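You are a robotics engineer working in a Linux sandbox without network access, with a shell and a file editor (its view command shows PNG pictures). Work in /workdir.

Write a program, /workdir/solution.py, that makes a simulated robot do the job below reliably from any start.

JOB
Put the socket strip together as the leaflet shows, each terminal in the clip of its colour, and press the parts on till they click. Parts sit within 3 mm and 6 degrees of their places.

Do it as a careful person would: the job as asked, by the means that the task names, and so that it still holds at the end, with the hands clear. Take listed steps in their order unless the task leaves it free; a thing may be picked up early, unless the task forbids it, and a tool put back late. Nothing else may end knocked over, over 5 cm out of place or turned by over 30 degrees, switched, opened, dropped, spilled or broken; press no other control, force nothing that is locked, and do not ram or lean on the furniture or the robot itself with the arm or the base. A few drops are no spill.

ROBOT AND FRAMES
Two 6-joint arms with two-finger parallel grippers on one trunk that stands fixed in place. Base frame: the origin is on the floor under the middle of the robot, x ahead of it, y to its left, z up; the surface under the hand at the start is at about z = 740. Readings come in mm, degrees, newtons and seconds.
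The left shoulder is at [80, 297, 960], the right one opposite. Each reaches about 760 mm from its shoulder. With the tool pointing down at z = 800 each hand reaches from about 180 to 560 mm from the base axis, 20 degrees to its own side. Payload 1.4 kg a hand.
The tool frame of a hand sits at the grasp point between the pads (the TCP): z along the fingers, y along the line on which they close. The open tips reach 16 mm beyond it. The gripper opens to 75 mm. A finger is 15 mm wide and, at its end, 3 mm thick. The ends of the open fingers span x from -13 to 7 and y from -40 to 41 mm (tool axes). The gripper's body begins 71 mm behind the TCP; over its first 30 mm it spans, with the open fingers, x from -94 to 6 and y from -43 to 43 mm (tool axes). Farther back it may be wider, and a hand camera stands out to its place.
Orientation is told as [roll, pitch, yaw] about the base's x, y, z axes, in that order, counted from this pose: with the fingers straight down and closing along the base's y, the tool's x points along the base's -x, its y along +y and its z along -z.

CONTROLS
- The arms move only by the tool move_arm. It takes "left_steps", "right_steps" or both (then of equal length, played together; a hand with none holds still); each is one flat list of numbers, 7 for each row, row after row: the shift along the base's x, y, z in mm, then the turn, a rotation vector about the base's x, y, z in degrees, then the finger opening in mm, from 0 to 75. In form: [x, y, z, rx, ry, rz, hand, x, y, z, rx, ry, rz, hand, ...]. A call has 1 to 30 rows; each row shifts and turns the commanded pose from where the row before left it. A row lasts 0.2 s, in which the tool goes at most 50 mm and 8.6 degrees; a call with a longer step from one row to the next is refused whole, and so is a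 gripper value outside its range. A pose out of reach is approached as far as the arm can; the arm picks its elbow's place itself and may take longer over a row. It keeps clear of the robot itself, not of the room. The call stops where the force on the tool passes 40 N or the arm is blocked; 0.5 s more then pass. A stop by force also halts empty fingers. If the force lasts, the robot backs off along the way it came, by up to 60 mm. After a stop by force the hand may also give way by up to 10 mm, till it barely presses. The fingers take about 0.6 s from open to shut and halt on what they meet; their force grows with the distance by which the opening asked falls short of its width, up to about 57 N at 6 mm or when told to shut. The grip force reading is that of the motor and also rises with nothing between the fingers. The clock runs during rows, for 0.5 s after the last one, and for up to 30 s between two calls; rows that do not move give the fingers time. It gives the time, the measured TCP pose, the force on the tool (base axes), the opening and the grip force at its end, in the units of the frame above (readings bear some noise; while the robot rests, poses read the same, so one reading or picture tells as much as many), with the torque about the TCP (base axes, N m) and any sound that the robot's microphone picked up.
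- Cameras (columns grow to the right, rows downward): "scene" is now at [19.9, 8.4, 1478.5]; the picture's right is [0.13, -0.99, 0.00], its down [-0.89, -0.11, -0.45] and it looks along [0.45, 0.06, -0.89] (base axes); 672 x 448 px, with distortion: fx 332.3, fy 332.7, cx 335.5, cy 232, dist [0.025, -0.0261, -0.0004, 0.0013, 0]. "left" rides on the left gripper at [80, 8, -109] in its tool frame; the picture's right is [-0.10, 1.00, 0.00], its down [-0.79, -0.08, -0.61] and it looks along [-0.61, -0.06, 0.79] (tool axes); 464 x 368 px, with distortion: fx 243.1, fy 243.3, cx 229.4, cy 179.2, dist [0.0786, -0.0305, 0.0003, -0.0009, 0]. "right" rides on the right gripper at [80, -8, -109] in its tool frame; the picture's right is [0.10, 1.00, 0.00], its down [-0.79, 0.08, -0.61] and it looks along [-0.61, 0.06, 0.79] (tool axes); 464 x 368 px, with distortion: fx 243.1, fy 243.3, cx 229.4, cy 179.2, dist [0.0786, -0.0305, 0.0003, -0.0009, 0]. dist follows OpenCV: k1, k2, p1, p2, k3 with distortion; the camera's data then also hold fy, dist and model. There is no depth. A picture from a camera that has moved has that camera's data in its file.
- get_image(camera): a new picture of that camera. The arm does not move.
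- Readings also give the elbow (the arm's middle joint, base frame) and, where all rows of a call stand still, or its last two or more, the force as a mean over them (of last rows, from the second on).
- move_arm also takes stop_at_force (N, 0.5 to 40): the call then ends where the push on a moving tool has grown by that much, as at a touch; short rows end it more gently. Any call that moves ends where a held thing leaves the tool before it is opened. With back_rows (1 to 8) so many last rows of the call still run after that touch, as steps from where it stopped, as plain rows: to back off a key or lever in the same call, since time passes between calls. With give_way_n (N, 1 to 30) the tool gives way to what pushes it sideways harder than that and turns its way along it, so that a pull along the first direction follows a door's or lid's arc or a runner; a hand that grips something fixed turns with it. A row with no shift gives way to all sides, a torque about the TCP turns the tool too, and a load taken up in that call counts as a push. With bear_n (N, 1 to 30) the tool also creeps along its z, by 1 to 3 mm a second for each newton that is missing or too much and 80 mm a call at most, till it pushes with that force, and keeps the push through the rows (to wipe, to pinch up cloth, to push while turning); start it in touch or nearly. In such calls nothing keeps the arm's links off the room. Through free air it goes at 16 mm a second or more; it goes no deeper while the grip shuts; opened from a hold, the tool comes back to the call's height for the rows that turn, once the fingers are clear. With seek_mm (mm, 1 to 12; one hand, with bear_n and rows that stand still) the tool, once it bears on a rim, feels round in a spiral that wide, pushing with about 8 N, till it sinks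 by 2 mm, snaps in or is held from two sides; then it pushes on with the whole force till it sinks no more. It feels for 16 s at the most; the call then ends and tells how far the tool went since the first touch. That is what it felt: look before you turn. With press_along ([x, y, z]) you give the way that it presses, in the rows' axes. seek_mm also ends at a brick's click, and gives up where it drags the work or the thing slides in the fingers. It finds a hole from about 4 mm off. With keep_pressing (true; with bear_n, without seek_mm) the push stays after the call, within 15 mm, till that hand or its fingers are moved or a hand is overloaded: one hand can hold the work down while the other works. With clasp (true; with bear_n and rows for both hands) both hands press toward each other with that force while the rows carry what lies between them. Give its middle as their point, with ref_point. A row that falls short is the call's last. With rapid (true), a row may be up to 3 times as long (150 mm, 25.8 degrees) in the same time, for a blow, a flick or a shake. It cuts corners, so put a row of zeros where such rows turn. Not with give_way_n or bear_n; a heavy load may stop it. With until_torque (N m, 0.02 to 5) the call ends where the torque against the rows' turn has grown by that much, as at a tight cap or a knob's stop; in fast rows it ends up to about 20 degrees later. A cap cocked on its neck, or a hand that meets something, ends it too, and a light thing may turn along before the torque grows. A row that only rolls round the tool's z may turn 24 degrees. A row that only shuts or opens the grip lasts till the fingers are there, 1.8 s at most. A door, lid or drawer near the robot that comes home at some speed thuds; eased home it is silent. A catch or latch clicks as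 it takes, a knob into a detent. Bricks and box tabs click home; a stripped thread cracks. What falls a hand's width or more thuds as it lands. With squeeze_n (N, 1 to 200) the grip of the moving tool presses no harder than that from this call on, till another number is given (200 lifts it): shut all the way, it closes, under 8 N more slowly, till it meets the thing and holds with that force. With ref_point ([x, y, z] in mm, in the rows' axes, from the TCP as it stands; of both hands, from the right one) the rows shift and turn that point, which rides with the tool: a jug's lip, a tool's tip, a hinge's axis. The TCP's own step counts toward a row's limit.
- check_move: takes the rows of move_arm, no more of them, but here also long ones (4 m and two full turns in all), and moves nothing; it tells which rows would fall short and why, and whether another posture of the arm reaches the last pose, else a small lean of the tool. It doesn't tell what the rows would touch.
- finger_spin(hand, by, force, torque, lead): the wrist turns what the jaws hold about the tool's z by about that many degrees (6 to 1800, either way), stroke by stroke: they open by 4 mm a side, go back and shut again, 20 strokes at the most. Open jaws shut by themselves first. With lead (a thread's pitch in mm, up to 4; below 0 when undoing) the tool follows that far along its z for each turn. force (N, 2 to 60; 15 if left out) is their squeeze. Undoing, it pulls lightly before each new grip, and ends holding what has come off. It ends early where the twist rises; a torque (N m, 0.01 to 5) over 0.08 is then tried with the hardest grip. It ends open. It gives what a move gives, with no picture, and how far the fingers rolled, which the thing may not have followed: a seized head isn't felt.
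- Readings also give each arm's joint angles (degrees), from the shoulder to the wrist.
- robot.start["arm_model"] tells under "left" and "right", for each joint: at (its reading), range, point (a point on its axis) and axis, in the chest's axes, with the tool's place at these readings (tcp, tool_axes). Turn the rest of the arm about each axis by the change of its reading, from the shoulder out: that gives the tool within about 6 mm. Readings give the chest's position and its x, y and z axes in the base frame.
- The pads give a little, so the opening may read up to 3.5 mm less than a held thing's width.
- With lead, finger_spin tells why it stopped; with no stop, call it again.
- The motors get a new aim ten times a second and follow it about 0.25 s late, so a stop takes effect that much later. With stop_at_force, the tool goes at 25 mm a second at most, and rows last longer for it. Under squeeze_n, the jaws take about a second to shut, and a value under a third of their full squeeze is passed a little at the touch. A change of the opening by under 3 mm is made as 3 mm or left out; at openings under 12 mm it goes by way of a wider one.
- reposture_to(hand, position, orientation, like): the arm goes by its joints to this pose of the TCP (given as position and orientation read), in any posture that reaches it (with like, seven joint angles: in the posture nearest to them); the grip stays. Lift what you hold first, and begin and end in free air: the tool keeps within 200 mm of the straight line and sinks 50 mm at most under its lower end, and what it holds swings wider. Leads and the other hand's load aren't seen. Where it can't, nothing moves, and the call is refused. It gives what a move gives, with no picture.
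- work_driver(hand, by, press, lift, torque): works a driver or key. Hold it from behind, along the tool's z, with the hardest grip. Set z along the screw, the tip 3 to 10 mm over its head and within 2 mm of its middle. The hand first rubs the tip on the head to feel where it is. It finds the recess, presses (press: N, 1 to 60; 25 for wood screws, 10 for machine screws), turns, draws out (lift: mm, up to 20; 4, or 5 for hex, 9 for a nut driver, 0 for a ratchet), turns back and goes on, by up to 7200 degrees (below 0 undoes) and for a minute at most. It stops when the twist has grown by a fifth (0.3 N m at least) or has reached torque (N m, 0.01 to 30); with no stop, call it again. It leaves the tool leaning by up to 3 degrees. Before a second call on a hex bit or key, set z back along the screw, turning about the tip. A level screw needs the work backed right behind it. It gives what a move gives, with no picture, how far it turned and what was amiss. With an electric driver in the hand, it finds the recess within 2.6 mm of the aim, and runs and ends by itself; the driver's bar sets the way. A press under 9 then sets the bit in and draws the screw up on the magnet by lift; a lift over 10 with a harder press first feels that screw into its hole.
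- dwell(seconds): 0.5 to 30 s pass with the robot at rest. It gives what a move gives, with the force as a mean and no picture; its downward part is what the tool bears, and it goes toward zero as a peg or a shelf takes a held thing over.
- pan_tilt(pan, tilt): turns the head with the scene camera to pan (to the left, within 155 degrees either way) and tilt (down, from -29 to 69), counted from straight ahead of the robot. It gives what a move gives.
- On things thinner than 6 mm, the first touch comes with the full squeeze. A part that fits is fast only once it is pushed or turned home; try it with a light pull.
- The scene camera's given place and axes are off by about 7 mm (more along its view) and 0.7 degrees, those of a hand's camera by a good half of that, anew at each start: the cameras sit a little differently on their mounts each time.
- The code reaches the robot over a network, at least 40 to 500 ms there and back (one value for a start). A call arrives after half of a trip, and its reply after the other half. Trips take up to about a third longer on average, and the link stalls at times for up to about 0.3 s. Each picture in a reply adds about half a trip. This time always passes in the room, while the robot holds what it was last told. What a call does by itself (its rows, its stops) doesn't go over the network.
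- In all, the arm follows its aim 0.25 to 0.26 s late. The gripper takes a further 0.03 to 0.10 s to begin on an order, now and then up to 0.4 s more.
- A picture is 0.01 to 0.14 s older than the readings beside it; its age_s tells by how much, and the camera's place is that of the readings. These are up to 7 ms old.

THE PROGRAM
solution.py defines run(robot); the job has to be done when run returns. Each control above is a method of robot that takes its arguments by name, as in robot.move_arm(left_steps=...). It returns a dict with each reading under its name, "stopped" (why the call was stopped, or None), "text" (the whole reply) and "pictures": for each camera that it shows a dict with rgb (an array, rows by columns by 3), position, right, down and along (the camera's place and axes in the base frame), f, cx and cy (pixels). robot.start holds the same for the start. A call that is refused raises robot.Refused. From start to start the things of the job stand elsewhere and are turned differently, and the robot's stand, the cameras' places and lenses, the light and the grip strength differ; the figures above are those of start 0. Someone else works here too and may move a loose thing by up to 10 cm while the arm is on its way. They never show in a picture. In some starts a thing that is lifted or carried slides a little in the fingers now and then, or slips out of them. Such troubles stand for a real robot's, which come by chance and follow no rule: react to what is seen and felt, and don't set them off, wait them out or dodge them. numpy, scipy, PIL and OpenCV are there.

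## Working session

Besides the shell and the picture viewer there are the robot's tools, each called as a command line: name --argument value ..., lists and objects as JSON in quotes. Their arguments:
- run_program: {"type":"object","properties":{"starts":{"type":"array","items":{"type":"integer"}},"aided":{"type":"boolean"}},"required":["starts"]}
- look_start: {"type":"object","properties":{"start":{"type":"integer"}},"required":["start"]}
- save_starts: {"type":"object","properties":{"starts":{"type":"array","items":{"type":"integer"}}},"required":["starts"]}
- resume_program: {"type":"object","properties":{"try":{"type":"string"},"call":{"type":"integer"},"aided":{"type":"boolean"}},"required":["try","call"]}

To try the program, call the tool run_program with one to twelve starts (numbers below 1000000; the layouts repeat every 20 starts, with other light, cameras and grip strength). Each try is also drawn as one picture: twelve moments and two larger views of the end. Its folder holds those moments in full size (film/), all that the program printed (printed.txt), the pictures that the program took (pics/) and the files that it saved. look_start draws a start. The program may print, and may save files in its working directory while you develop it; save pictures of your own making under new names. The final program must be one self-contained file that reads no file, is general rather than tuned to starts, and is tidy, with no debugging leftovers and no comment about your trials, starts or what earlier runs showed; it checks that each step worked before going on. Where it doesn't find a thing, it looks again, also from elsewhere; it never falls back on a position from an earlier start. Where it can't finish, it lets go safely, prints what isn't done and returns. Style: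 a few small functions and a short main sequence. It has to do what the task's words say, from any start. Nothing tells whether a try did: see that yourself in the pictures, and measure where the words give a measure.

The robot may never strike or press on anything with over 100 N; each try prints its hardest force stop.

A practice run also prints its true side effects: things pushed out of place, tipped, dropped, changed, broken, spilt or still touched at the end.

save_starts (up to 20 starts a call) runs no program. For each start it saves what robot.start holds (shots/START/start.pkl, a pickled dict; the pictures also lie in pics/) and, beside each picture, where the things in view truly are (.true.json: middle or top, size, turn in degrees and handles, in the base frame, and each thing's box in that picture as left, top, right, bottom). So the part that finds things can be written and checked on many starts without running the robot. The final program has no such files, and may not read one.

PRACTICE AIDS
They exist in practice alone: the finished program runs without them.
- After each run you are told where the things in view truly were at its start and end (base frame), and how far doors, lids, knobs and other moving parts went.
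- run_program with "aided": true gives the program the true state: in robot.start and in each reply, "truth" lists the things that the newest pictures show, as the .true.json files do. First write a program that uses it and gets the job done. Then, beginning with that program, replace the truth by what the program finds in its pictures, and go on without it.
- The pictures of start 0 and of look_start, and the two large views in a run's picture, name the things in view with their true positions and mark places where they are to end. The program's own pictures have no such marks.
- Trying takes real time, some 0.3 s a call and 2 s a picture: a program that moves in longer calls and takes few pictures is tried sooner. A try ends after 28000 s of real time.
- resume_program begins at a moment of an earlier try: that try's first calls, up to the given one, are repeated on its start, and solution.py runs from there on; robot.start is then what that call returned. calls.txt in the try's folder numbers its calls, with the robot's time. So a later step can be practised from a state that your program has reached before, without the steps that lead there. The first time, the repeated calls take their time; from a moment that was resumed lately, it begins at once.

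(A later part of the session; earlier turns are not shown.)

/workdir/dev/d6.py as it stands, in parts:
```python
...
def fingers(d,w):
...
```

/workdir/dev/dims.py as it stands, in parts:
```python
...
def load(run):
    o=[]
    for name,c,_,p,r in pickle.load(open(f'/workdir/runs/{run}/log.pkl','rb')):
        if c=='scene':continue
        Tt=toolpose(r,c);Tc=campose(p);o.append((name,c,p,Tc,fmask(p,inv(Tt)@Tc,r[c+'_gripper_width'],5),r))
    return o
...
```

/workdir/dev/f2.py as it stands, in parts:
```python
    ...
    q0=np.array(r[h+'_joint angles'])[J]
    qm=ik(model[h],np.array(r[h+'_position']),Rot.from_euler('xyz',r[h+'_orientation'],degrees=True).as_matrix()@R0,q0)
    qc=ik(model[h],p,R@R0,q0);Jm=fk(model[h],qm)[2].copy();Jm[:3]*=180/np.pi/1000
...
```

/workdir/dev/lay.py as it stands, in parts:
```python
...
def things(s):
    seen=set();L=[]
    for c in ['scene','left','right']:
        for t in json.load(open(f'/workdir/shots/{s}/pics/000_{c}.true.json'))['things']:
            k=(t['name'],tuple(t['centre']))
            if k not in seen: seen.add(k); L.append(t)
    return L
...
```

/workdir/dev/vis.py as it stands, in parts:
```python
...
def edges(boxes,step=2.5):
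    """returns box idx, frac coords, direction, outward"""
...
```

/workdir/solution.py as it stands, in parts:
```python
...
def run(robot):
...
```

```bash
mkdir -p /workdir/src && cd /workdir/src && cat > a_geometry.py <<'E'
"""Assembles the socket strip.

Every part is a model of boxes that is fitted to the edges in the pictures. The
fits also correct the arms' readings, so each grasp and each insertion is aimed by sight.
Lengths are in mm, angles in degrees, poses are 4 x 4 matrices.
"""
import itertools

import cv2
import numpy as np
from numpy.linalg import inv, norm

# ---------------------------------------------------------------- poses

DOWN = np.diag([-1.0, 1.0, -1.0, 1.0])


def pose(vector):
    """The pose of a shift followed by a rotation vector."""
    T = np.eye(4)
    T[:3, :3] = cv2.Rodrigues(np.radians(np.array(vector[3:], float)))[0]
    T[:3, 3] = vector[:3]
    return T


def flat(x=0, y=0, z=0, yaw=0):
    return pose([x, y, z, 0, 0, yaw])


def turn_of(T):
    return Rotation.from_matrix(T[:3, :3]).as_rotvec(degrees=True)


def yaw_of(T):
    return np.degrees(np.arctan2(-T[0, 1], T[1, 1]))


def wrap(angle, period=360):
    return (angle + period / 2) % period - period / 2


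def step(start, end):
    """The shift and the turn, in the base's axes, that lead from one pose to another."""
    return np.r_[end[:3, 3] - start[:3, 3], turn_of(end @ inv(start))]


def apply(T, points):
    return points @ T[:3, :3].T + T[:3, 3]


def unit(vectors):
    return vectors / (norm(vectors, axis=-1, keepdims=True) + 1e-9)


def pose_from_angles(position, angles):
    T = flat(*position)
    T[:3, :3] = Rotation.from_euler('xyz', angles, degrees=True).as_matrix()
    return T @ DOWN


def angles_of(T):
    return Rotation.from_matrix((T @ DOWN)[:3, :3]).as_euler('xyz', degrees=True)


E
sed -i 's/^from numpy.linalg import inv, norm/from numpy.linalg import inv, norm\nfrom scipy.spatial.transform import Rotation/' a_geometry.py
cat > b_shapes.py <<'E'
# ---------------------------------------------------------------- the parts' shapes
# A shape's x runs along the strip, and its origin is the middle of its underside.

WHITE, BLACK, GREY, SHADED = (200, 197, 190), (35, 35, 38), (95, 97, 112), (125, 122, 118)
RED, ORANGE = (165, 35, 30), (215, 125, 45)
BROWN, GREEN, BLUE = (125, 68, 40), (55, 130, 40), (45, 90, 180)
TABLE, TRAY = (110, 108, 105), (85, 135, 110)
CLIPS = {BROWN: -50, GREEN: 0, BLUE: 50}
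TRAY_FLOOR = 4


class Shape:
    """Coloured boxes, with points along their edges."""

    def __init__(self, boxes):
        self.boxes = np.array(boxes, np.float32).reshape(-1, 3, 3)
        points, along = [], []
        for (low, high, _), axis, u, v in itertools.product(self.boxes, range(3), (0, 1), (0, 1)):
            count = max(1, int(round((high - low)[axis] ** 0.8 / 1.3)))
            for t in (np.arange(count) + 0.5) / count:
                points.append(low + np.roll([t, u, v], axis) * (high - low))
                along.append(np.eye(3)[axis])
        self.points, self.along = np.array(points), np.array(along)
        self.size = self.boxes[:, 1].max(0) - self.boxes[:, 0].min(0)


def box(x, y, length, width, bottom, top, colour):
    return [[(x - length / 2, y - width / 2, bottom), (x + length / 2, y + width / 2, top), colour]]


def pair(x, y, *rest):
    return box(x, y, *rest) + box(-x, -y, *rest)


def housing_shape():
    boxes = box(0, 0, 184, 53, 0, 3, SHADED) + pair(0, 28, 190, 3, 0, 38, WHITE) + pair(93.5, 0, 3, 18, 0, 16, WHITE)
    boxes += pair(93.5, 17.75, 3, 17.5, 0, 38, WHITE) + pair(93.5, -17.75, 3, 17.5, 0, 38, WHITE)
    for colour, x in CLIPS.items():
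        dim = 0.7 * np.array(colour)
        boxes += box(x, 0, 18.8, 28.8, 0, 3.3, dim)
        for side in (-1, 1):
            boxes += box(x, side * 15.35, 22.6, 1.9, 3, 8.5, dim) + box(x + side * 10.35, 0, 1.9, 28.8, 3, 8.5, dim)
    return Shape(boxes)


def ladder(window, bottom, top, colour):
    """A frame with three square windows."""
    rail, end = 29.5 - window / 2, 41 - window / 2
    return (pair(0, 29.5 - rail / 2, 190, rail, bottom, top, colour)
            + pair(27, 0, 54 - window, window, bottom, top, colour)
            + pair(95 - end / 2, 0, end, window, bottom, top, colour))


HOUSING = housing_shape()
TERMINALS = {colour: Shape(box(0, 0, 18, 28, 0, 16.3, colour)) for colour in CLIPS}
GROMMET = Shape(box(0, 0, 4, 17.2, 0, 24, BLACK) + pair(4, 0, 4, 26, 0, 24, BLACK))
CARRIER = Shape(ladder(44, 6, 14, GREY) + pair(0, 24.6, 168, 3, 0, 6, GREY))
SOCKET = Shape(box(0, 0, 43.2, 43.2, 0, 16, BLACK) + box(0, 0, 48, 48, 16, 30, WHITE))
SWITCH = Shape(box(0, 0, 43.2, 43.2, 0, 16, BLACK) + box(0, 0, 48, 48, 16, 21, BLACK)
               + pair(12, 0, 8, 20, 21, 27, ORANGE))
ROCKER = Shape(box(0, 0, 23, 47, 0, 12, RED))
COVER = Shape(ladder(49, 0, 12, WHITE))


E
cat > c_vision.py <<'E'
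# ---------------------------------------------------------------- fitting shapes to pictures

class Picture:
    def __init__(self, data):
        self.data = data
        self.rgb = data['rgb'].astype(np.float32)
        self.mask = np.zeros(self.rgb.shape[:2], np.uint8)
        self.pose = flat(*data['position'])
        axes = np.array([data['right'], data['down'], data['along']]).T
        self.pose[:3, :3] = Rotation.from_matrix(axes).as_matrix()

    def project(self, points):
        """The pixels of points that are given in the camera's frame."""
        k1, k2, p1, p2, k3 = self.data['dist']
        depth = np.maximum(points[..., 2], 1)
        x, y = points[..., 0] / depth, points[..., 1] / depth
        r = np.minimum(x * x + y * y, 2.5)
        gain = 1 + r * (k1 + r * (k2 + r * k3))
        u = x * gain + 2 * p1 * x * y + p2 * (r + 2 * x * x)
        v = y * gain + 2 * p2 * x * y + p1 * (r + 2 * y * y)
        return np.stack([self.data['cx'] + self.data['f'] * u, self.data['cy'] + self.data['fy'] * v], -1)

    def shows(self, pixels):
        column, row = pixels.round().astype(int).T
        height, width = self.mask.shape
        inside = (column > 3) & (column < width - 4) & (row > 3) & (row < height - 4)
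        inside[inside] = self.mask[row[inside], column[inside]] == 0
        return inside

    def normals(self, points, along):
        """Which way is across each edge in the picture, and how long a millimetre of it looks."""
        tangent = self.project(points + along) - self.project(points)
        return unit(tangent[:, ::-1] * [-1, 1]), norm(tangent, axis=1)


def sample(image, pixels, how=cv2.INTER_LINEAR):
    return cv2.remap(image, pixels.astype(np.float32), None, how, borderMode=cv2.BORDER_REPLICATE)


def cast(rays, shapes, poses, ground):
    """Depth, colour and face (0 to 2, or 3 for the ground) that rays from the camera meet."""
    depth, colour, face = np.full(len(rays), 9.0), np.tile(ground, (len(rays), 1)) * 1.0, np.full(len(rays), 3)
    for shape, T in zip(shapes, poses):
        slope = (1 / (rays @ T[:3, :3] + 1e-7)).T.astype(np.float32)
        ends = (shape.boxes[:, :2] - inv(T)[:3, 3].astype(np.float32))[..., None] * slope
        enter, leave = np.minimum(ends[:, 0], ends[:, 1]), np.maximum(ends[:, 0], ends[:, 1]).min(1)
        reach = enter.max(1)
        reach[(reach > leave) | (reach < 0)] = 9
        hit = np.flatnonzero(reach.min(0) < depth)
        nearest = reach.argmin(0)[hit]
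        depth[hit], colour[hit] = reach[nearest, hit], shape.boxes[nearest, 2]
        face[hit] = enter[nearest, :, hit].argmax(1)
    return depth, colour, face


def contrast(colours, faces):
    """The change of colour across edges that holds in any light; zero where there is none."""
    least, most = np.array([0.25, 0.25, 0.8, 0.6])[faces], np.array([0.85, 0.85, 1.3, 1.3])[faces]
    level, hue = norm(colours, axis=2), unit(colours)
    brighter = np.maximum(level * least - (level * most)[::-1], 0)
    change = (hue[0] - hue[1]) * (level * (least + most) / 2).mean(0)[:, None]
    change += (brighter[0] - brighter[1])[:, None] * unit(hue.sum(0))
    return unit(change) * (norm(change, axis=1) > 12)[:, None]


def shape_edges(picture, shapes, poses, ground):
    """The edge points in sight: their numbers, normals, changes of colour and weights."""
    points = np.vstack([apply(T, shape.points) for shape, T in zip(shapes, poses)])
    along = np.vstack([shape.along @ T[:3, :3].T for shape, T in zip(shapes, poses)])
    index = np.flatnonzero(picture.shows(picture.project(points)) & (points[:, 2] > 0.6 * norm(points, axis=1)))
    points, along = points[index], along[index]
    aside = 0.3 * unit(np.cross(points, along))
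    depths, colours, faces = map(np.array, zip(*(cast(points + s * aside, shapes, poses, ground) for s in (1, -1))))
    gap = (depths - 1) * norm(points, axis=1)
    real = (colours[0] != colours[1]).any(1) | (faces[0] != faces[1]) | (abs(gap[0] - gap[1]) > 3)
    keep = real & (gap.min(0) > -1.5)
    normal, length = picture.normals(points, along)
    return index[keep], normal[keep], contrast(colours, faces)[keep], np.minimum(length, 1)[keep]


def find_edges(picture, pixels, normal, change, reach):
    """How far along its normal each edge lies from its pixel, and how clear it is."""
    offsets = np.arange(-reach - 1, reach + 1.1, 0.5)
    line = pixels[:, None] + normal[:, None] * offsets[:, None]
    tangent = (normal[:, ::-1] * [1, -1])[:, None]
    profile = sum(sample(picture.rgb, line + k * tangent, cv2.INTER_CUBIC) for k in (-1, 0, 1)) / 3
    slope, known = profile[:, 2:] - profile[:, :-2], change.any(1)
    strength = np.where(known[:, None], (slope * change[:, None]).sum(2), norm(slope, axis=2) * (reach <= 2))
    before, at, after, offsets = strength[:, :-2], strength[:, 1:-1], strength[:, 2:], offsets[2:-2]
    merit = at * (at >= before) * (at > after) * np.exp(-(offsets / reach) ** 2)
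    best = np.arange(len(merit)), merit.argmax(1)
    fraction = 0.25 * (before - after)[best] / np.minimum((before - 2 * at + after)[best], -1e-3)
    clarity = np.clip((at[best] - 2) / 12, 0, 1) * (merit[best] > 0) * np.where(known, 1, 0.3)
    return offsets[best[1]] + np.clip(fraction, -0.5, 0.5), clarity


def linearise(picture, points_at, x, index):
    """The pixels of some edge points, and how they move with each unknown."""
    pixels = picture.project(points_at(x)[index])
    moved = [picture.project(points_at(x + 0.01 * e)[index]) for e in np.eye(len(x))]
    return pixels, (np.stack(moved, -1) - pixels[..., None]) / 0.01


def rough_search(picture, points_at, edges_at, cov):
    """Tries many values of the unknowns, ever closer round the best ones."""
    random, root = np.random.default_rng(0), np.linalg.cholesky(cov)
    best = np.zeros((1, len(cov)))
    for count, spread, width in ((3000, 1, 3), (1000, 0.4, 2.5), (700, 0.2, 2), (700, 0.08, 1.2)):
        index, normal, change, _ = edges_at(best[0])
        use = random.permutation(np.flatnonzero(change.any(1)))[:150]
        if len(use) < 5:
            break
        pixels, slopes = linearise(picture, points_at, best[0], index[use])
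        trials = best[np.arange(count) % len(best)] + spread * random.normal(size=(count, len(cov))) @ root.T
        pixels = pixels + np.tensordot(trials - best[0], slopes, (1, 2))
        image = cv2.GaussianBlur(picture.rgb, (0, 0), width / 2.5)
        across = sample(image, pixels + width * normal[use]) - sample(image, pixels - width * normal[use])
        merit = np.tanh(np.einsum('tpc,pc->tp', across, change[use]) / 40).mean(1)
        merit -= 0.002 * (np.linalg.solve(root, trials.T) ** 2).sum(0)
        best = trials[np.argsort(-merit)[:int(12 * spread) + 1]]
    return best[0]


def align(picture, points_at, edges_at, cov, rough=True):
    """Fits unknowns of mean zero and covariance cov, so that points_at(x) lies on the picture's edges.

    Returns the unknowns, their new covariance, and for each edge point the weight
    with which it was expected and with which it was found.
    """
    x = rough_search(picture, points_at, edges_at, cov) if rough else np.zeros(len(cov))
    prior = information = inv(cov)
    expected, found = np.zeros((2, len(points_at(x))))
    for reach in (5, 3, 2, 1.5):
        index, normal, change, weight = edges_at(x)
        if len(index) < 5:
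            return x, cov, expected, found
        pixels, slopes = linearise(picture, points_at, x, index)
        offset, clarity = find_edges(picture, pixels, normal, change, reach)
        slopes, move = np.einsum('pk,pkx->px', normal, slopes), np.zeros(len(x))
        for _ in range(5):
            trust = weight * clarity / (1 + ((offset - slopes @ move) * 3 / reach) ** 2)
            information = prior + slopes.T @ (slopes * trust[:, None])
            move = np.linalg.solve(information, slopes.T @ (trust * offset) - prior @ x)
        x = x + move
    expected[index] = weight * change.any(1)
    found[index] = expected[index] * clarity * (abs(offset - slopes @ move) < 0.8)
    return x, inv(information), expected, found


def fit_shapes(picture, shapes, poses_at, cov, ground, rough=True):
    """Fits shapes whose poses in the camera's frame are poses_at(x); also tells how well each fits."""
    def points_at(x):
        return np.vstack([apply(T, shape.points) for shape, T in zip(shapes, poses_at(x))])

    def edges_at(x):
        return shape_edges(picture, shapes, poses_at(x), ground)

    x, cov, expected, found = align(picture, points_at, edges_at, cov, rough)
    starts = np.cumsum([0] + [len(shape.points) for shape in shapes[:-1]])
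    return x, cov, np.add.reduceat(found, starts), np.add.reduceat(expected, starts)


# Corners of a finger in the tool's frame, with y counted outward from its pad.
FINGER = np.array([[6.3, 2.5, 14], [7.5, 6.5, -14.2], [7.55, 18.3, -42.9],
                   [6.3, 0, 14], [-7.7, 0, 14], [-37.6, 0.7, -25.1], [7.5, 0, -52], [7.5, 28, -52], [-60, 10, -52]])


def finger_corners(side, opening):
    return (FINGER + [0, opening / 2, 0]) * [1, side, 1]


def mask_gripper(picture, mount, opening):
    picture.mask[270:] = 1
    for side in (-1, 1):
        outline = picture.project(apply(inv(mount), finger_corners(side, opening)))
        cv2.fillConvexPoly(picture.mask, cv2.convexHull(outline.round().astype(np.int32)), 1)
    picture.mask = cv2.dilate(picture.mask, np.ones((7, 7), np.uint8))


def fit_mount(picture, mount, opening):
    """The camera's true pose in the tool's frame, from the outline of the open fingers."""
    points, along, outward = [], [], []
    for side, (a, b, count, out) in itertools.product((-1, 1), ((0, 1, 10, 1), (1, 2, 16, 1), (3, 4, 6, -1),
                                                                (4, 5, 14, -1), (3, 0, 3, 0))):
        corners = finger_corners(side, opening)
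        points += list(np.linspace(corners[a], corners[b], count + 2)[1:-1])
        along += [unit(corners[b] - corners[a])] * count
        outward += [(0, side * out, out == 0)] * count

    def points_at(x, shift=0):
        return apply(inv(mount @ pose(x)), np.array(points) + shift)

    def edges_at(x):
        normal, _ = picture.normals(points_at(x), points_at(x, along) - points_at(x))
        way = np.sign(((picture.project(points_at(x, outward)) - picture.project(points_at(x))) * normal).sum(1))
        return np.arange(len(way)), normal * way[:, None], unit(np.ones((len(way), 3))), np.full(len(way), 4.0)

    x, _, expected, found = align(picture, points_at, edges_at, np.diag([4, 4, 6, 0.3, 0.3, 0.3]) ** 2)
    return mount @ pose(x), found.sum() / expected.sum()


E
cat > ../dev/t1.py <<'E'
import pickle,time,sys
for f in 'a_geometry b_shapes c_vision'.split(): exec(open(f'/workdir/src/{f}.py').read())
np.set_printoptions(linewidth=200,suppress=True,precision=2)
def toolpose(r,h): return pose_from_angles(r[h+'_position'],r[h+'_orientation'])
def overlay(p,shapes,poses,ground,scale=3,pad=12,rot=True):
    idx,n,ch,w=shape_edges(p,shapes,poses,ground);uv=p.project(np.vstack([apply(T,s.points) for s,T in zip(shapes,poses)]))[idx]
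    im=cv2.resize(np.ascontiguousarray(p.data['rgb']),None,fx=scale,fy=scale,interpolation=cv2.INTER_CUBIC)
    for (u,v),c in zip(uv,ch): cv2.circle(im,(int(round((u+.5)*scale-.5)),int(round((v+.5)*scale-.5))),1,(255,255,0) if c.any() else (255,0,255),-1)
    if len(uv) and pad is not None:
        a=np.maximum((uv.min(0)-pad)*scale,0).astype(int);b=((uv.max(0)+pad)*scale).astype(int);im=im[a[1]:b[1],a[0]:b[0]]
    return im[::-1,::-1] if rot else im
def tile(ims,out,W=1800):
    rows=[[]];x=0
    for im in ims:
        if x+im.shape[1]>W and rows[-1]: rows.append([]);x=0
        rows[-1].append(im);x+=im.shape[1]
    H=sum(max(i.shape[0] for i in r) for r in rows);W=max(sum(i.shape[1] for i in r) for r in rows);o=np.zeros((H,W,3),np.uint8);y=0
    for r in rows:
        x=0
        for im in r: o[y:y+im.shape[0],x:x+im.shape[1]]=im;x+=im.shape[1]
        y+=max(i.shape[0] for i in r)
    cv2.imwrite(out,o[...,::-1])
if __name__=='__main__':
    from lay import things
    TH={t['name']+str(i):t for i,t in enumerate(things(0))}
    S={'housing':HOUSING,'grommet':GROMMET,'brown':TERMINALS[BROWN],'blue t':TERMINALS[BLUE],'green terminal':TERMINALS[GREEN],'carrier':CARRIER,'socket module':SOCKET,'switch module':SWITCH,'rocker':ROCKER,'cover':COVER}
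    ims=[]
    for run in('004_start0','003_start0'):
      for i,(name,c,_,d,r) in enumerate(pickle.load(open(f'/workdir/runs/{run}/log.pkl','rb'))):
        if c=='scene' or (run[:3]=='003' and c=='left'): continue
        p=Picture(d);Tt=toolpose(r,c);M0=inv(Tt)@p.pose;M,sc=fit_mount(p,M0,r[c+'_gripper_width']);mask_gripper(p,M,r[c+'_gripper_width'])
        print(run,i,'mount',M[:3,3],round(sc,2))
        for k,t in TH.items():
            sh=[s for n,s in S.items() if n in k and 'tray' not in k]
            if not sh: continue
            Tw=flat(*t['centre'][:2],t['foot_top_z'][0],t['yaw']);Tc=inv(Tt@M)@Tw
            if p.shows(p.project(apply(Tc,sh[0].points))).mean()<.7 or norm(Tc[:3,3])>260: continue
            g=TABLE if sh[0] is HOUSING else TRAY
            f=lambda x:[inv(Tt@pose(np.r_[0,0,0,x[3:]])@M)@Tw@flat(*x[:3])]
            t0=time.time();x,cov,fo,ex=fit_shapes(p,sh,f,np.diag([8,8,6,2.5,2.5,3.])**2,g)
            print('   ',k,x,'score',fo/ex,ex.round(),round(time.time()-t0,2));ims.append(overlay(p,sh,f(x),g,2))
    tile(ims,'/workdir/pics/m0.png')
E
cd ../dev; python t1.py
```

```text
004_start0 0 mount [  82.88    9.88 -111.67] 0.96
    socket housing0 [ 5.27 -0.83  0.46 -1.33  1.39  3.6 ] score [0.97] [213.] 0.65
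004_start0 1 mount [  82.9     9.79 -111.64] 0.96
004_start0 2 mount [  82.8    10.28 -111.52] 0.86
    socket housing0 [ 6.42 -5.51  1.75 -0.54  2.19  3.02] score [0.97] [231.] 0.43
004_start0 3 mount [  82.81   10.4  -111.54] 0.78
    socket housing0 [ 4.68 -6.8   1.98  0.79  2.2   3.01] score [0.95] [273.] 0.39
004_start0 4 mount [  82.98   10.18 -111.34] 0.71
004_start0 5 mount [  82.92    9.68 -111.86] 0.88
    socket housing0 [ 3.55  2.35  2.71 -1.98 -0.61  3.56] score [0.93] [175.] 0.38
004_start0 6 mount [  82.88    9.92 -111.77] 0.86
    cable grommet2 [-5.03  1.88 -2.46  0.57  1.72  3.96] score [0.93] [54.] 0.1
    brown terminal3 [-5.43  3.02 -3.93 -0.39  0.75  3.09] score [0.89] [49.] 0.09
    green terminal4 [-7.41  0.72 -1.29 -0.23  1.21  3.15] score [0.72] [50.] 0.09
    blue terminal5 [-5.02  2.1  -2.61  1.16  0.71  3.27] score [0.92] [47.] 0.09
004_start0 7 mount [  82.78    9.84 -111.87] 0.78
    cable grommet1 [-3.13  1.35  0.52 -0.35  1.02  3.56] score [0.92] [29.] 0.09
    cable grommet2 [-3.06  1.01 -1.83  0.12  1.82  3.25] score [0.99] [44.] 0.13
004_start0 8 mount [  82.85    9.97 -111.81] 0.97
    carrier frame6 [-2.18  1.49 -0.66  0.98  1.8   3.56] score [0.33] [254.] 0.3
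004_start0 9 mount [  82.82    9.6  -111.74] 0.93
    cable grommet1 [-8.77  2.4  -0.54 -0.62  3.6   3.09] score [1.] [38.] 0.1
    cable grommet2 [-9.86  3.04  0.5  -0.17  1.25  3.65] score [0.79] [46.] 0.1
    green terminal4 [-12.     0.2   -1.46  -1.72   1.19   2.72] score [0.76] [37.] 0.08
    blue terminal5 [-8.95  3.61 -0.94 -0.22  1.39  2.98] score [0.7] [36.] 0.07
004_start0 10 mount [  83.19   10.58 -111.39] 0.83
    cable grommet2 [-1.11 -1.77  1.46  1.05  1.52  3.09] score [1.] [38.] 0.08
    brown terminal3 [-0.02 -0.46 -1.71 -0.57  1.64  2.13] score [0.99] [37.] 0.07
004_start0 11 mount [  82.77   10.16 -111.9 ] 0.93
    cable grommet2 [-1.66 -1.75 -4.9   0.37  1.03  2.15] score [0.99] [54.] 0.1
    carrier frame6 [-5.55 -0.76  0.94  1.83 -0.34  3.75] score [0.32] [164.] 0.22
004_start0 12 mount [  83.04    9.9  -111.77] 0.72
    cable grommet1 [-6.94  3.55  4.61  0.63  1.73  1.65] score [0.9] [22.] 0.08
    cable grommet2 [-4.61  5.28  4.93  0.8   0.91  4.08] score [0.83] [40.] 0.1
    brown terminal3 [-3.81  2.86  6.63  2.13  1.91  2.78] score [0.8] [52.] 0.13
    green terminal4 [-5.69 -0.89  4.97 -0.15  2.2   1.15] score [0.39] [40.] 0.09
    blue terminal5 [-5.12  3.15  4.99  0.55  0.7   2.45] score [0.92] [46.] 0.09
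004_start0 13 mount [  82.81   10.02 -111.51] 0.78
    cable grommet1 [-3.17  1.23  5.93  1.15  1.27  3.1 ] score [1.] [25.] 0.08
    cable grommet2 [-4.14  1.9   3.82  0.61  2.95  4.2 ] score [0.91] [58.] 0.11
    carrier frame6 [-4.79  2.71  5.46  0.96  2.12  3.01] score [0.21] [213.] 0.28
004_start0 14 mount [  82.93    9.71 -111.7 ] 0.86
    carrier frame6 [-3.05  2.55  5.49  1.02  2.16  3.32] score [0.26] [259.] 0.26
004_start0 15 mount [  82.73   10.01 -111.71] 0.94
    cable grommet1 [-9.54 -3.81  0.3   0.57 -0.98  2.47] score [1.] [40.] 0.09
    cable grommet2 [-6.23 -1.43 -2.56 -0.6  -0.59  1.47] score [1.] [48.] 0.13
    brown terminal3 [-5.11 -2.86 -0.84  0.74 -0.95  1.55] score [0.99] [46.] 0.13
    blue terminal5 [-6.81 -4.35 -1.16  0.46 -0.67  2.11] score [1.] [52.] 0.13
    carrier frame6 [-9.58 -2.92 -1.55  1.93 -0.99  2.36] score [0.22] [188.] 0.36
004_start0 16 mount [  82.8     9.79 -111.87] 0.9
    socket housing0 [ 0.34 -1.47  4.62  1.73  1.33  2.49] score [0.9] [159.] 0.5
004_start0 17 mount [  82.88    9.66 -111.53] 0.84
    socket housing0 [ 8.76 -4.72  4.98 -1.89  0.95  4.88] score [0.9] [173.] 0.5
003_start0 18 mount [  78.73   -7.91 -102.17] 0.85
    switch module9 [-1.44  1.99 -2.26 -1.2  -0.13  1.84] score [0.8] [131.] 0.27
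    switch rocker10 [-0.02  0.38 -4.25  0.19 -0.08  1.56] score [0.85] [60.] 0.13
    switch rocker11 [ 2.6   5.19 -7.89 -0.11 -0.4   1.8 ] score [0.89] [40.] 0.12
003_start0 19 mount [  78.69   -7.86 -101.99] 0.92
    socket module7 [ 0.39  0.29 -1.89 -0.95 -0.2   1.48] score [0.97] [115.] 0.15
    socket module8 [ 0.64  1.84 -2.05 -2.03 -0.09  1.57] score [0.96] [115.] 0.17
    switch module9 [ 0.53  0.63 -1.68 -1.65  0.41  1.53] score [0.87] [126.] 0.24
003_start0 20 mount [  78.67   -7.89 -102.19] 0.99
    cover frame12 [ 0.73  0.38  0.11 -1.64 -0.63  1.5 ] score [0.83] [236.] 0.24
003_start0 21 mount [  78.77   -8.03 -102.07] 0.81
    socket module8 [-0.32 -0.35 -1.36 -0.86  0.91  1.69] score [0.92] [99.] 0.13
    switch module9 [-2.45 -1.29 -1.41 -1.01  2.14  1.5 ] score [0.92] [107.] 0.16
    switch rocker11 [ 3.   -1.89 -3.1  -0.85 -0.12  1.56] score [0.99] [49.] 0.09
003_start0 22 mount [  78.65   -8.21 -102.08] 0.93
    switch module9 [-5.26  3.93 -3.   -1.38 -0.56  1.62] score [0.86] [128.] 0.18
    switch rocker10 [-7.28  1.02 -1.06 -1.07 -2.45  1.38] score [0.87] [63.] 0.1
    switch rocker11 [-2.05  2.71  1.32 -0.58 -0.44  1.5 ] score [0.92] [39.] 0.1
003_start0 23 mount [  78.7    -8.1  -102.19] 0.99
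    socket module7 [-1.89  1.22 -1.35  0.64 -1.08  1.62] score [0.95] [100.] 0.14
    switch module9 [-0.93  2.53 -2.32  1.2  -1.41  1.46] score [0.8] [129.] 0.18
    cover frame12 [-1.13  1.86  1.35 -0.31 -1.41  1.61] score [0.84] [225.] 0.31
```

View /workdir/pics/m0.png

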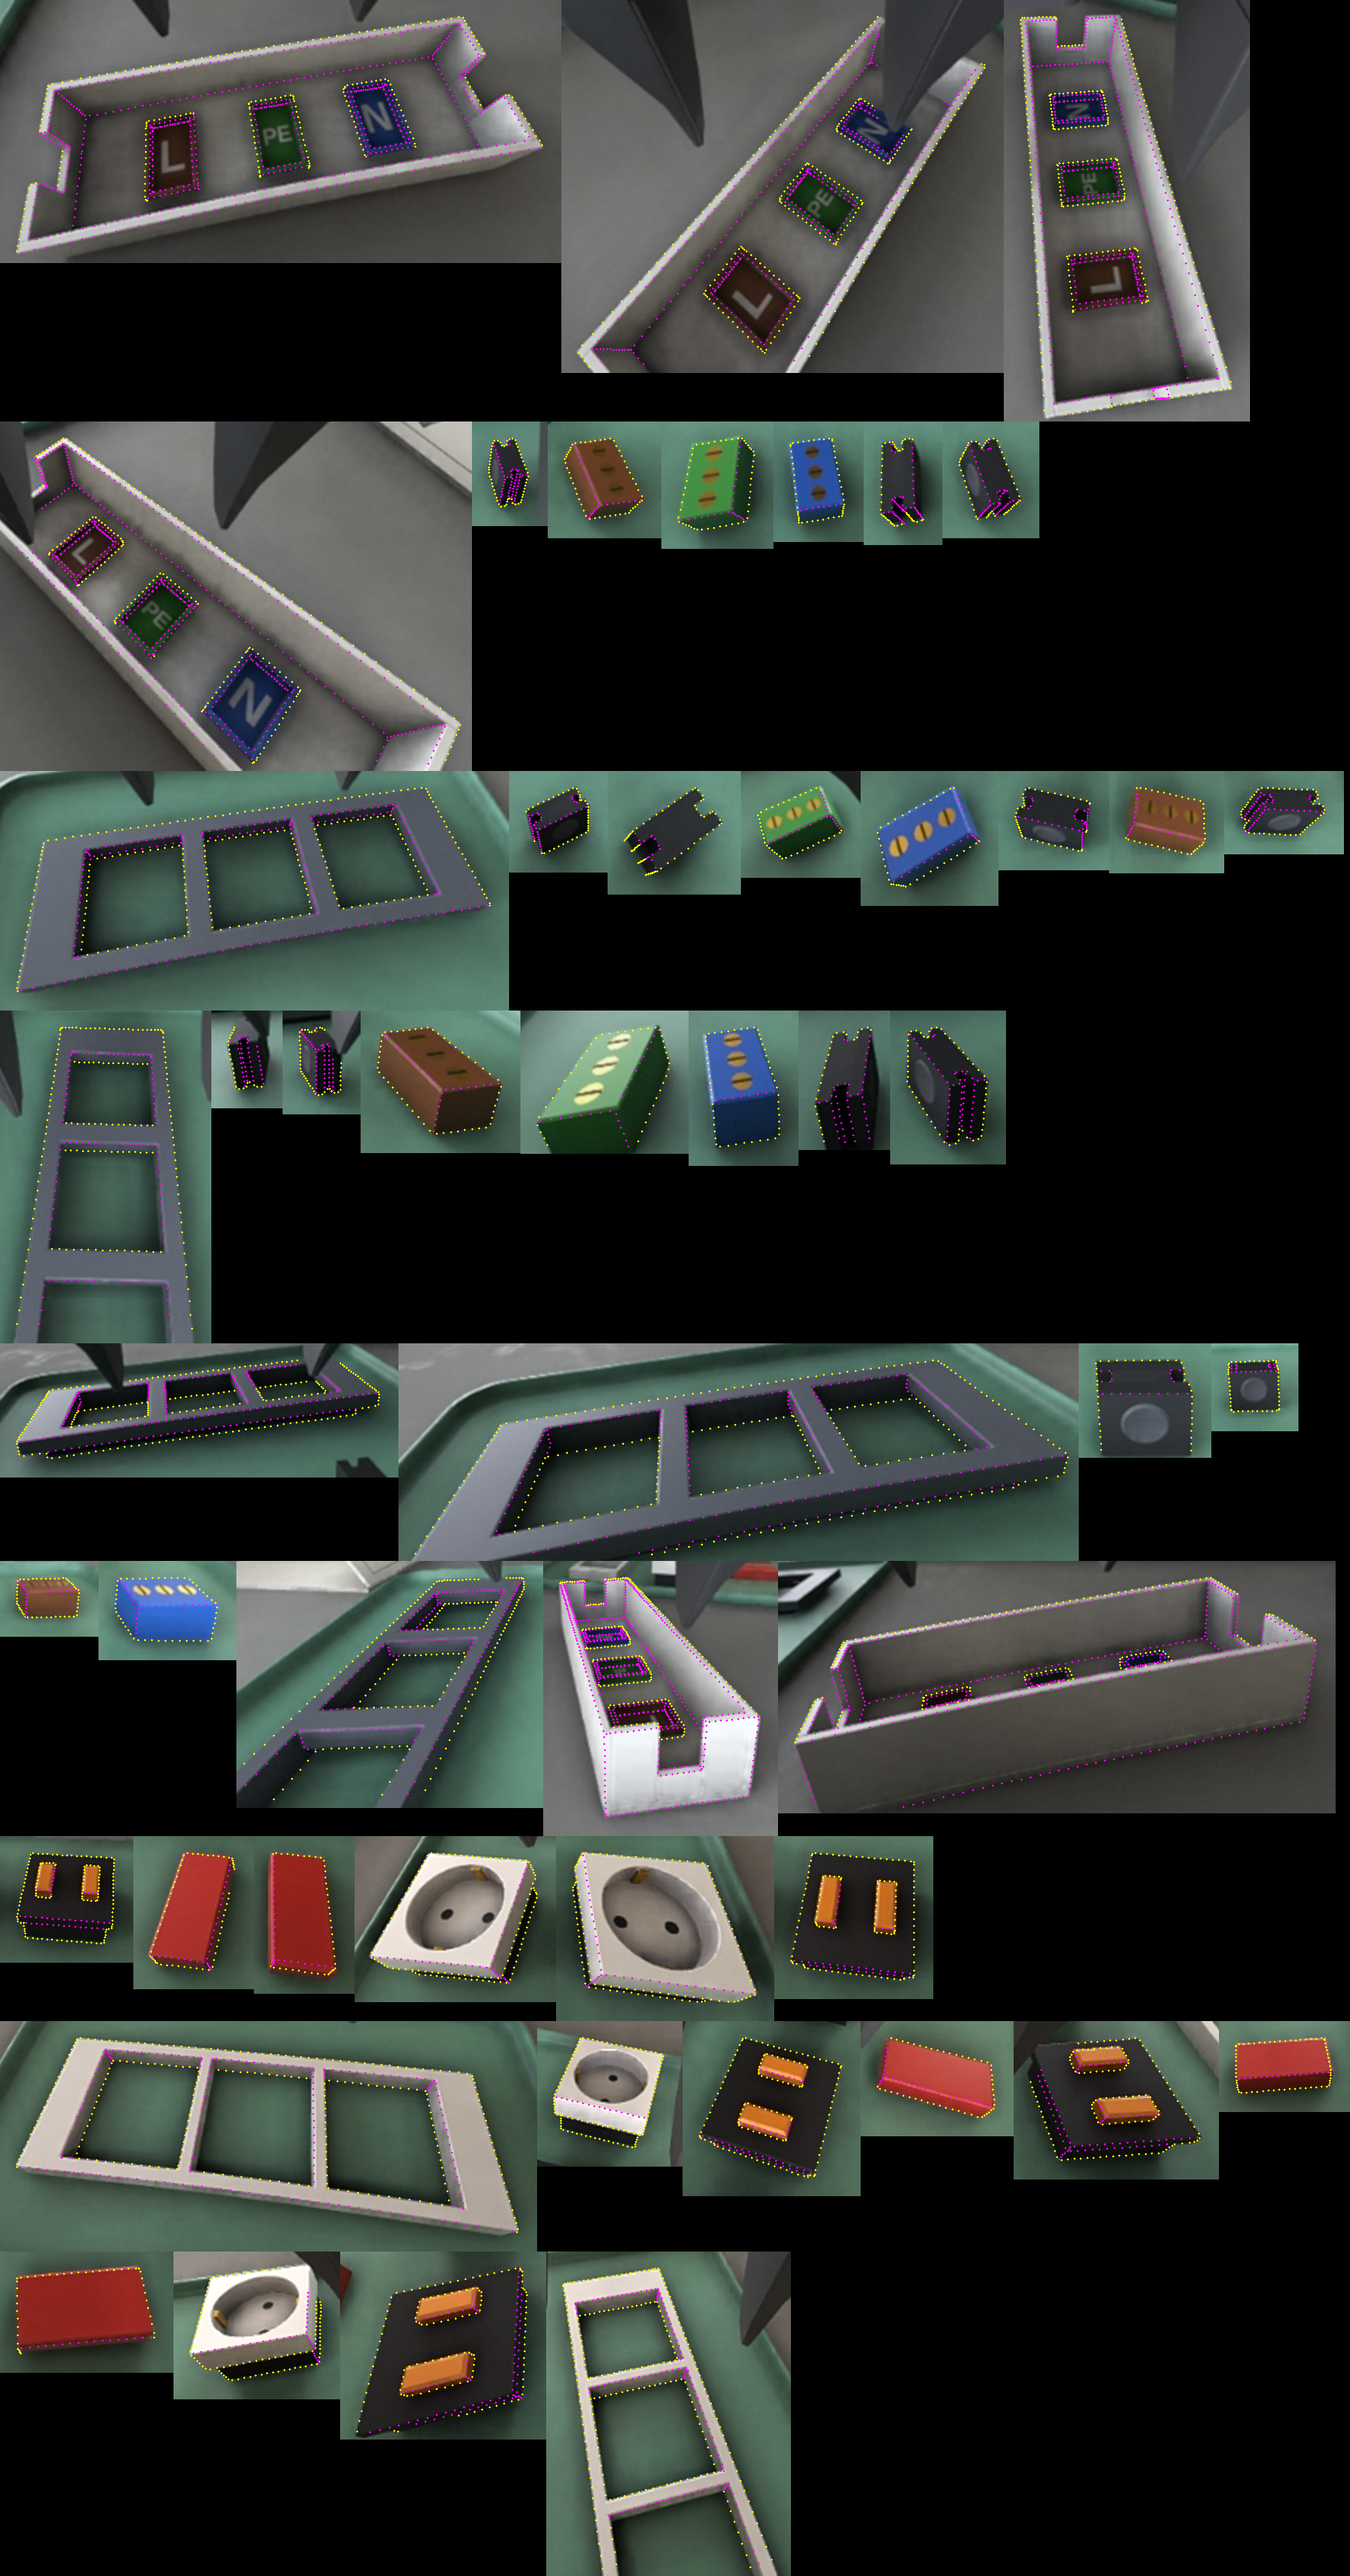

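```bash
cd /workdir/src && python - <<'E'
s=open('c_vision.py').read()
s=s.replace("found[index] = expected[index] * clarity * (abs(offset - slopes @ move) < 0.8)","found[index] = expected[index] * (clarity > 0.2) * (abs(offset - slopes @ move) < 0.8)")
s=s.replace("np.clip((at[best] - 2) / 12, 0, 1)","np.clip((at[best] - 1.5) / 7, 0, 1)")
open('c_vision.py','w').write(s)
E
cat > d_arm.py <<'E'
# ---------------------------------------------------------------- the arms

JOINTS = [0, 1, 3, 4, 5, 6]
FRICTION = np.array([0.33, 1.4, 0.8, 0.65, 0.65, 0.58])    # how far a joint trails its aim
BACKLASH = np.array([0.19, 0, 0, 0.05, 0.1, 0.05])        # how far a link trails its motor
STILL = np.array([0.04, 0.05, 0.04, 0.08, 0.08, 0.15])    # smaller turns are not worth making
WIDE = 75


class Arm:
    """An arm that is aimed in true poses: it allows for friction, backlash and its readings' errors."""

    def __init__(self, robot, side):
        self.robot, self.side, self.opening, self.held = robot, side, WIDE, None
        model, chest = robot.start['arm_model'][side], np.array(robot.start['chest position'])
        self.axes = unit(np.array(model['axis'])[JOINTS])
        self.pivots = np.array(model['point'])[JOINTS] + chest
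        self.zero, self.limits = np.array(model['at'])[JOINTS], np.array(model['range'])[JOINTS]
        self.tool = self.pose_read(robot.start)
        self.mount = inv(self.tool) @ Picture(robot.start['pictures'][side]).pose
        self.motors, self.links, self.aim = self.zero, self.zero, self.zero
        self.bias, self.bias_cov = np.zeros(6), np.diag([1, 2.5, 2.5, 3, 2, 2.0]) ** 2
        self.sag, self.friction, self.way = np.zeros(6), FRICTION.copy(), np.zeros(6)
        self.reply = robot.start

    def pose_read(self, reply):
        return pose_from_angles(reply[self.side + '_position'], reply[self.side + '_orientation'])

    def forward(self, joints):
        """The tool's pose, and its shift and turn per degree of each joint."""
        T, axes, pivots = np.eye(4), [], []
        for axis, pivot, angle in zip(self.axes, self.pivots, joints - self.zero):
            axes.append(T[:3, :3] @ axis)
            pivots.append(apply(T, pivot))
            turn = pose([0, 0, 0, *(axis * angle)])
            turn[:3, 3] = pivot - apply(turn, pivot)
            T = T @ turn
        T = T @ self.tool
        return T, np.hstack([np.radians(np.cross(axes, T[:3, 3] - pivots)), axes]).T

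    def inverse(self, goal, joints):
        """The joint angles of a pose, or None where it is out of reach."""
        for _ in range(25):
            T, slopes = self.forward(joints)
            error = step(T, goal)
            if norm(error) < 0.005:
                return joints
            move = np.linalg.solve(slopes, error)
            joints = joints + move / max(1, abs(move).max() / 25)
        return None

    def pose(self, correction=0):
        return self.forward(self.links + self.bias + correction)[0]

    def width(self):
        return self.reply[self.side + '_gripper_width']

    def send(self, aims, rest=2, **options):
        """Leads the commanded joint angles through the aims and takes the new readings."""
        rows, poses = [], [self.forward(aim)[0] for aim in [self.aim] + aims]
        for row in map(step, poses, poses[1:]):
            count = int(max(norm(row[:3]) / 49, norm(row[3:]) / 8.5)) + 1
            rows += [row / count] * count
        rows += [np.zeros(6)] * rest
        self.aim = aims[-1] if aims else self.aim
        for first in range(0, len(rows), 30):
            numbers = [float(number) for row in rows[first:first + 30] for number in (*row, self.opening)]
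            self.reply = self.robot.move_arm(**{self.side + '_steps': numbers}, **options)
            if self.reply['stopped']:
                break
        self.motors = self.inverse(self.pose_read(self.reply), np.array(self.reply[self.side + '_joint angles'])[JOINTS])
        self.links = np.clip(self.links, self.motors - BACKLASH, self.motors + BACKLASH)

    def follow(self, poses, **options):
        """Moves the tool through true poses, first taking up each joint's friction where it turns round."""
        start, way_before = self.motors, self.way
        links, aims = self.links, [self.aim]
        for goal in poses:
            target = self.inverse(goal, links + self.bias) - self.bias
            moves = abs(target - links) > STILL
            way = np.where(moves, np.sign(target - links), self.way)
            lead = self.sag + way * (self.friction + BACKLASH)
            if len(aims) == 1 and (way != self.way).any():
                aims.append(np.where(moves, links + lead, aims[-1]))
            aims.append(np.where(moves, target + lead, aims[-1]))
            links, self.way = np.where(moves, target, links), way
        moved = aims[-1] != self.aim
        self.send(aims[1:], **options)
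        error = (self.aim - self.motors - self.sag - self.way * self.friction) * moved
        self.sag = self.sag + 0.5 * error
        self.friction = self.friction + 0.1 * error * self.way

    def path_to(self, goal, pace):
        """Poses on the straight line to the goal; the wrist turns the way that its range allows."""
        start = self.pose()
        ends = [np.r_[T[:3, 3], angles_of(T)] for T in (start, goal)]
        for end in ends:
            outward = self.heading(end)
            end[5] = outward + wrap(end[5] - outward)
        way = ends[1] - ends[0]
        count = int(max(norm(way[:3]) / pace, norm(way[3:]) / 7.5)) + 1
        return [pose_from_angles(end[:3], end[3:]) for end in np.linspace(*ends, count + 1)[1:]]

    def heading(self, place):
        return np.degrees(np.arctan2(*(place[:2] - self.pivots[0, :2])[::-1]))

    def go(self, goal, pace=35, **options):
        self.follow(self.path_to(goal, pace), **options)

    def settle(self, goal, within, pace=10, tries=5):
        """Moves to the goal and corrects till the readings are within so many mm of it."""
        for _ in range(tries):
            self.go(goal, pace)
            error = step(self.pose(), goal)
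            if norm(error * [1, 1, 0.5, 0.5, 0.5, 0.5]) < within:
                break

    def grip(self, opening, **options):
        self.opening = opening
        self.send([], rest=5, **options)

    def picture(self):
        return Picture(self.robot.get_image(camera=self.side)['pictures'][self.side])


def hand_pose(place, lean):
    """The tool at a place, its fingers leaning forward along the place's x."""
    return place @ pose([0, 0, 0, 0, -lean, 0]) @ DOWN


def raised(T, height):
    return flat(z=height) @ T


E
cat > e_look.py <<'E'
# ---------------------------------------------------------------- looking with a hand's camera

class Thing:
    def __init__(self, name, shape, place, ground):
        self.name, self.shape, self.pose, self.ground = name, shape, place, ground


def calibrate(arm):
    mount, score = fit_mount(arm.picture(), arm.mount, arm.width())
    if score > 0.6:
        arm.mount = mount
    return score > 0.6


def look(arm, thing, shift=8, turn=4, slide=1.0):
    """Corrects the arm's pose, the thing's pose and that of the held part from a new picture.

    Tells how well the thing and the held part fit it.
    """
    picture, held = arm.picture(), arm.held
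    mask_gripper(picture, arm.mount, arm.width())
    shapes, spread = [thing.shape], [shift, shift, turn]
    if held:
        shapes.append(held.shape)
        spread += [slide, 0.3, slide, 0.3, slide, 0.3]

    def poses_at(x):
        poses = [inv(arm.pose(x[:6]) @ arm.mount) @ thing.pose @ flat(x[6], x[7], 0, x[8])]
        return poses + ([inv(arm.mount) @ pose(x[9:]) @ arm.in_hand] if held else [])

    cov = np.diag([0] * 6 + spread) ** 2.0
    cov[:6, :6] = arm.bias_cov + np.eye(6) * 0.1 ** 2
    x, cov, found, expected = fit_shapes(picture, shapes, poses_at, cov, thing.ground)
    scores = found / (expected + 3)
    debug(picture, shapes, poses_at(x), thing.ground, thing.name, x, scores, expected)
    if scores[0] > 0.5:
        arm.bias, arm.bias_cov = arm.bias + x[:6], cov[:6, :6]
        thing.pose = thing.pose @ flat(x[6], x[7], 0, x[8])
    if held and scores[1] > 0.5:
        arm.in_hand = pose(x[9:]) @ arm.in_hand
    return scores


E
cat > ../dev/dbg.py <<'E'
# ---- development aids
import pickle, sys, traceback
np.set_printoptions(linewidth=200, suppress=True, precision=2)
class Rec:
    def __init__(s, robot):
        s.r = robot; s.start = robot.start; s.Refused = robot.Refused; s.n = 0; s.log = []; s.t = 0
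    def __getattr__(s, name):
        if name.startswith('__'): raise AttributeError(name)
        def call(**kw):
            o = getattr(s.r, name)(**kw); s.n += 1; s.t = o.get('time', s.t)
            s.log.append((s.n, name, kw, {k: v for k, v in o.items() if k != 'pictures'}))
            return o
        return call
REC = [None]; LOG = []; FITS = []
def log(*a):
    LOG.append(f'[{REC[0].n if REC[0] else 0}] ' + ' '.join(f'{x:.2f}' if isinstance(x, float) else str(x) for x in a))
def debug(picture, shapes, poses, ground, name, x, scores, expected):
    log('   fit', len(FITS), name, x, 'score', scores, expected.round())
    FITS.append((REC[0].n, name, picture.data, picture.mask, [s.boxes for s in shapes], poses, ground))
def checkpoint(name, state, arms):
    for a in arms: a.robot = None
    pickle.dump(state, open(f'ck_{name}_{REC[0].n}.pkl', 'wb'))
    for a in arms: a.robot = REC[0]
    log('checkpoint', name)
def harness(main):
    def run(robot):
        REC[0] = Rec(robot); LOG.clear(); FITS.clear()
        try: main(REC[0])
        except Exception: traceback.print_exc(file=sys.stdout)
        open('log.txt', 'w').write('\n'.join(LOG) + '\n')
        pickle.dump(FITS, open('fits.pkl', 'wb')); pickle.dump(REC[0].log, open('calls.pkl', 'wb'))
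    return run
def truth(robot, name):
    return [flat(*t['centre'][:2], t['foot_top_z'][0], t['yaw']) for t in robot.start['truth'] if name in t['name'] and 'tray' not in t['name']]
E
cat > ../dev/build.sh <<'E'
#!/bin/bash
cd /workdir; cat src/[a-y]_*.py dev/dbg.py dev/$1 > solution.py; python -c "import solution"
E
chmod +x ../dev/build.sh
cat > ../dev/x1.py <<'E'
def show(a, tag=''):
    r = a.reply
    log(tag, 'pose', a.pose()[:3, 3], angles_of(a.pose()), 'lag', a.aim - a.motors, 'F', r[a.side + '_wrist_force'], r[a.side + '_wrist_torque'], 'w', a.width(), r['stopped'])
def main(robot):
    L, R = Arm(robot, 'left'), Arm(robot, 'right')
    H = Thing('housing', HOUSING, flat(400, 121, 740, -65), TABLE)
    T = Thing('brown', TERMINALS[BROWN], flat(309, 323, 744, -80), TRAY)
    R.go(hand_pose(flat(280, -380, 960, 0), 10))
    L.go(hand_pose(flat(330, 400, 850, 0), 10)); show(L)
    log(calibrate(L), L.mount[:3, 3])
    L.go(hand_pose(H.pose @ flat(0, 0, 110, 90), 10)); look(L, H); log(L.bias)
    L.go(hand_pose(H.pose @ flat(0, 0, 110, 0), 10)); look(L, H); log(L.bias)
    g = hand_pose(H.pose @ flat(0, 0, 80, 0), 10)
    rng = np.random.default_rng(0)
    for i in range(12):
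        goal = flat(*rng.normal(0, 2, 3)) @ g
        for k in range(3):
            L.go(goal, 10); log(i, k, 'err', step(L.pose(), goal), 'sag', L.sag, 'fr', L.friction)
        if i % 3 == 0: look(L, H, 3, 1); log(L.bias, H.pose[:3, 3])
    # stiffness on the table
    L.opening = 0
    g = hand_pose(flat(310, 170, 756, -30), 10)
    L.go(raised(g, 70)); L.settle(raised(g, 8), 1); show(L)
    L.go(raised(g, 0), 4); show(L)
    for i in range(9):
        L.send([L.inverse(raised(L.forward(L.aim)[0], -3), L.aim)], rest=3); show(L, f'down {3*i+3}')
        if abs(L.reply['left_wrist_force'][2]) > 27: break
    log(L.forward(L.motors)[1])
    for i in range(i + 3):
        L.send([L.inverse(raised(L.forward(L.aim)[0], 3), L.aim)], rest=3); show(L, f'up {3*i+3}')
    L.go(raised(g, 90), 15); show(L)
    # pick
    L.opening = 50
    G = lambda: hand_pose(T.pose @ flat(0, 0, 23, 0), 10)
    L.go(raised(G(), 70)); look(L, T)
    L.settle(raised(G(), 22), 1.5); look(L, T, 2, 2)
    L.settle(G(), 1); show(L); look(L, T, 2, 2); log('rel', inv(G())[:3] @ L.pose()[:, 3])
    L.grip(0); show(L, 'closed')
    L.held = T; L.in_hand = inv(L.pose()) @ T.pose; log(L.in_hand)
    L.in_hand[1, 3] = 0
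    L.go(raised(L.pose(), 90), 15); show(L)
    seat = lambda: H.pose @ flat(-50, 0, 3.3) @ inv(L.in_hand)
    L.go(raised(seat(), 65)); look(L, H, 8, 4, 2); log(L.in_hand)
    L.settle(raised(seat(), 40), 1); look(L, H, 2, 1); log(L.in_hand)
    L.settle(raised(seat(), 12), .7); look(L, H, 2, 1); log(L.in_hand); log('err', step(L.pose(), seat()))
    L.settle(raised(seat(), 9), .5); look(L, H, 2, 1); log('err', step(L.pose(), seat()))
    checkpoint('hover', (L, R, H, T), (L, R))
    for z in (6, 3, 0, -3):
        L.go(raised(seat(), z), 3); show(L, f'z {z}'); log('err', step(L.pose(), seat()))
    look(L, H, 2, 1); log('err', step(L.pose(), seat()))
    L.send([], rest=10, bear_n=20, press_along=[0, 0, -1]); show(L, 'bear'); log(L.reply['text']); log('err', step(L.pose(), seat()))
    look(L, H, 2, 1); log('err', step(L.pose(), seat()))
run = harness(main)
E
../dev/build.sh x1.py
```

```text
(no output)
```

run_program --starts '[0]' --aided true

```text
start 0: the program ran to its end; ended at 138 s after 95 calls; force stops 0; side effects: strip brown is still touched; picture: runs/006_start0/film.png
truly, at the start (base frame, mm): socket housing middle [400.0, 121.0, 759.0], turned -65.0 degrees; cable grommet middle [358.0, 449.0, 756.0], turned -80.0 degrees; cable grommet middle [374.0, 360.0, 756.0], turned -80.0 degrees; brown terminal middle [309.0, 323.0, 752.0], turned -80.0 degrees; green terminal middle [285.0, 461.0, 752.0], turned -80.0 degrees; blue terminal middle [297.0, 392.0, 752.0], turned -80.0 degrees; carrier frame middle [469.0, 422.0, 751.0], turned -80.0 degrees; socket module middle [376.0, -86.0, 759.0], turned -93.0 degrees; socket module middle [366.0, -246.0, 759.0], turned -93.0 degrees; switch module middle [371.0,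 -166.0, 757.0], turned -93.0 degrees; switch rocker middle [294.0, -121.0, 750.0], turned -93.0 degrees; switch rocker middle [289.0, -201.0, 750.0], turned -93.0 degrees; cover frame middle [466.0, -171.0, 750.0], turned -93.0 degrees; green module tray middle [391.0, -167.0, 746.0], turned -93.0 degrees; green terminal tray middle [395.0, 410.0, 746.0], turned -80.0 degrees; socket leaflet middle [680.0, 110.0, 873.0], turned -90.0 degrees
truly, at the end (base frame, mm): socket housing middle [400.0, 121.0, 759.0], turned -65.0 degrees; cable grommet middle [374.0, 360.0, 756.0], turned -80.0 degrees; brown terminal middle [378.0, 168.0, 761.0], turned -65.0 degrees; blue terminal middle [297.0, 392.0, 752.0], turned -80.0 degrees; carrier frame middle [469.0, 422.0, 751.0], turned -80.0 degrees; socket module middle [376.0, -86.0, 759.0], turned -93.0 degrees; socket module middle [366.0, -246.0, 759.0], turned -93.0 degrees; switch module middle [371.0, -166.0, 757.0], turned -93.0 degrees; switch rocker middle [294.0, -121.0, 750.0], turned -93.0 degrees; switch rocker middle [289.0, -201.0, 750.0], turned -93.0 degrees; cover frame middle [466.0, -171.0, 750.0], turned -93.0 degrees; green terminal tray middle [395.0, 410.0, 746.0], turned -80.0 degrees; socket leaflet middle [680.0, 110.0, 873.0], turned -90.0 degrees; green module tray middle [391.0, -167.0, 746.0], turned -93.0 degrees; spray rose middle [540.0, -505.0, 754.0], turned -90.0 degrees; swirl ring middle [540.0, -580.0, 754.0], turned -90.0 degrees
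Traceback (most recent call last):
  File "solution.py", line 535, in run
    try: main(REC[0])
         ~~~~^^^^^^^^
  File "solution.py", line 588, in main
    checkpoint('hover', (L, R, H, T), (L, R))
    ~~~~~~~~~~^^^^^^^^^^^^^^^^^^^^^^^^^^^^^^^
  File "solution.py", line 529, in checkpoint
    pickle.dump(state, open(f'ck_{name}_{REC[0].n}.pkl', 'wb'))
    ~~~~~~~~~~~^^^^^^^^^^^^^^^^^^^^^^^^^^^^^^^^^^^^^^^^^^^^^^^^
_pickle.PicklingError: Can't pickle <class '<run_path>.Arm'>: import of module '<run_path>' failed
```

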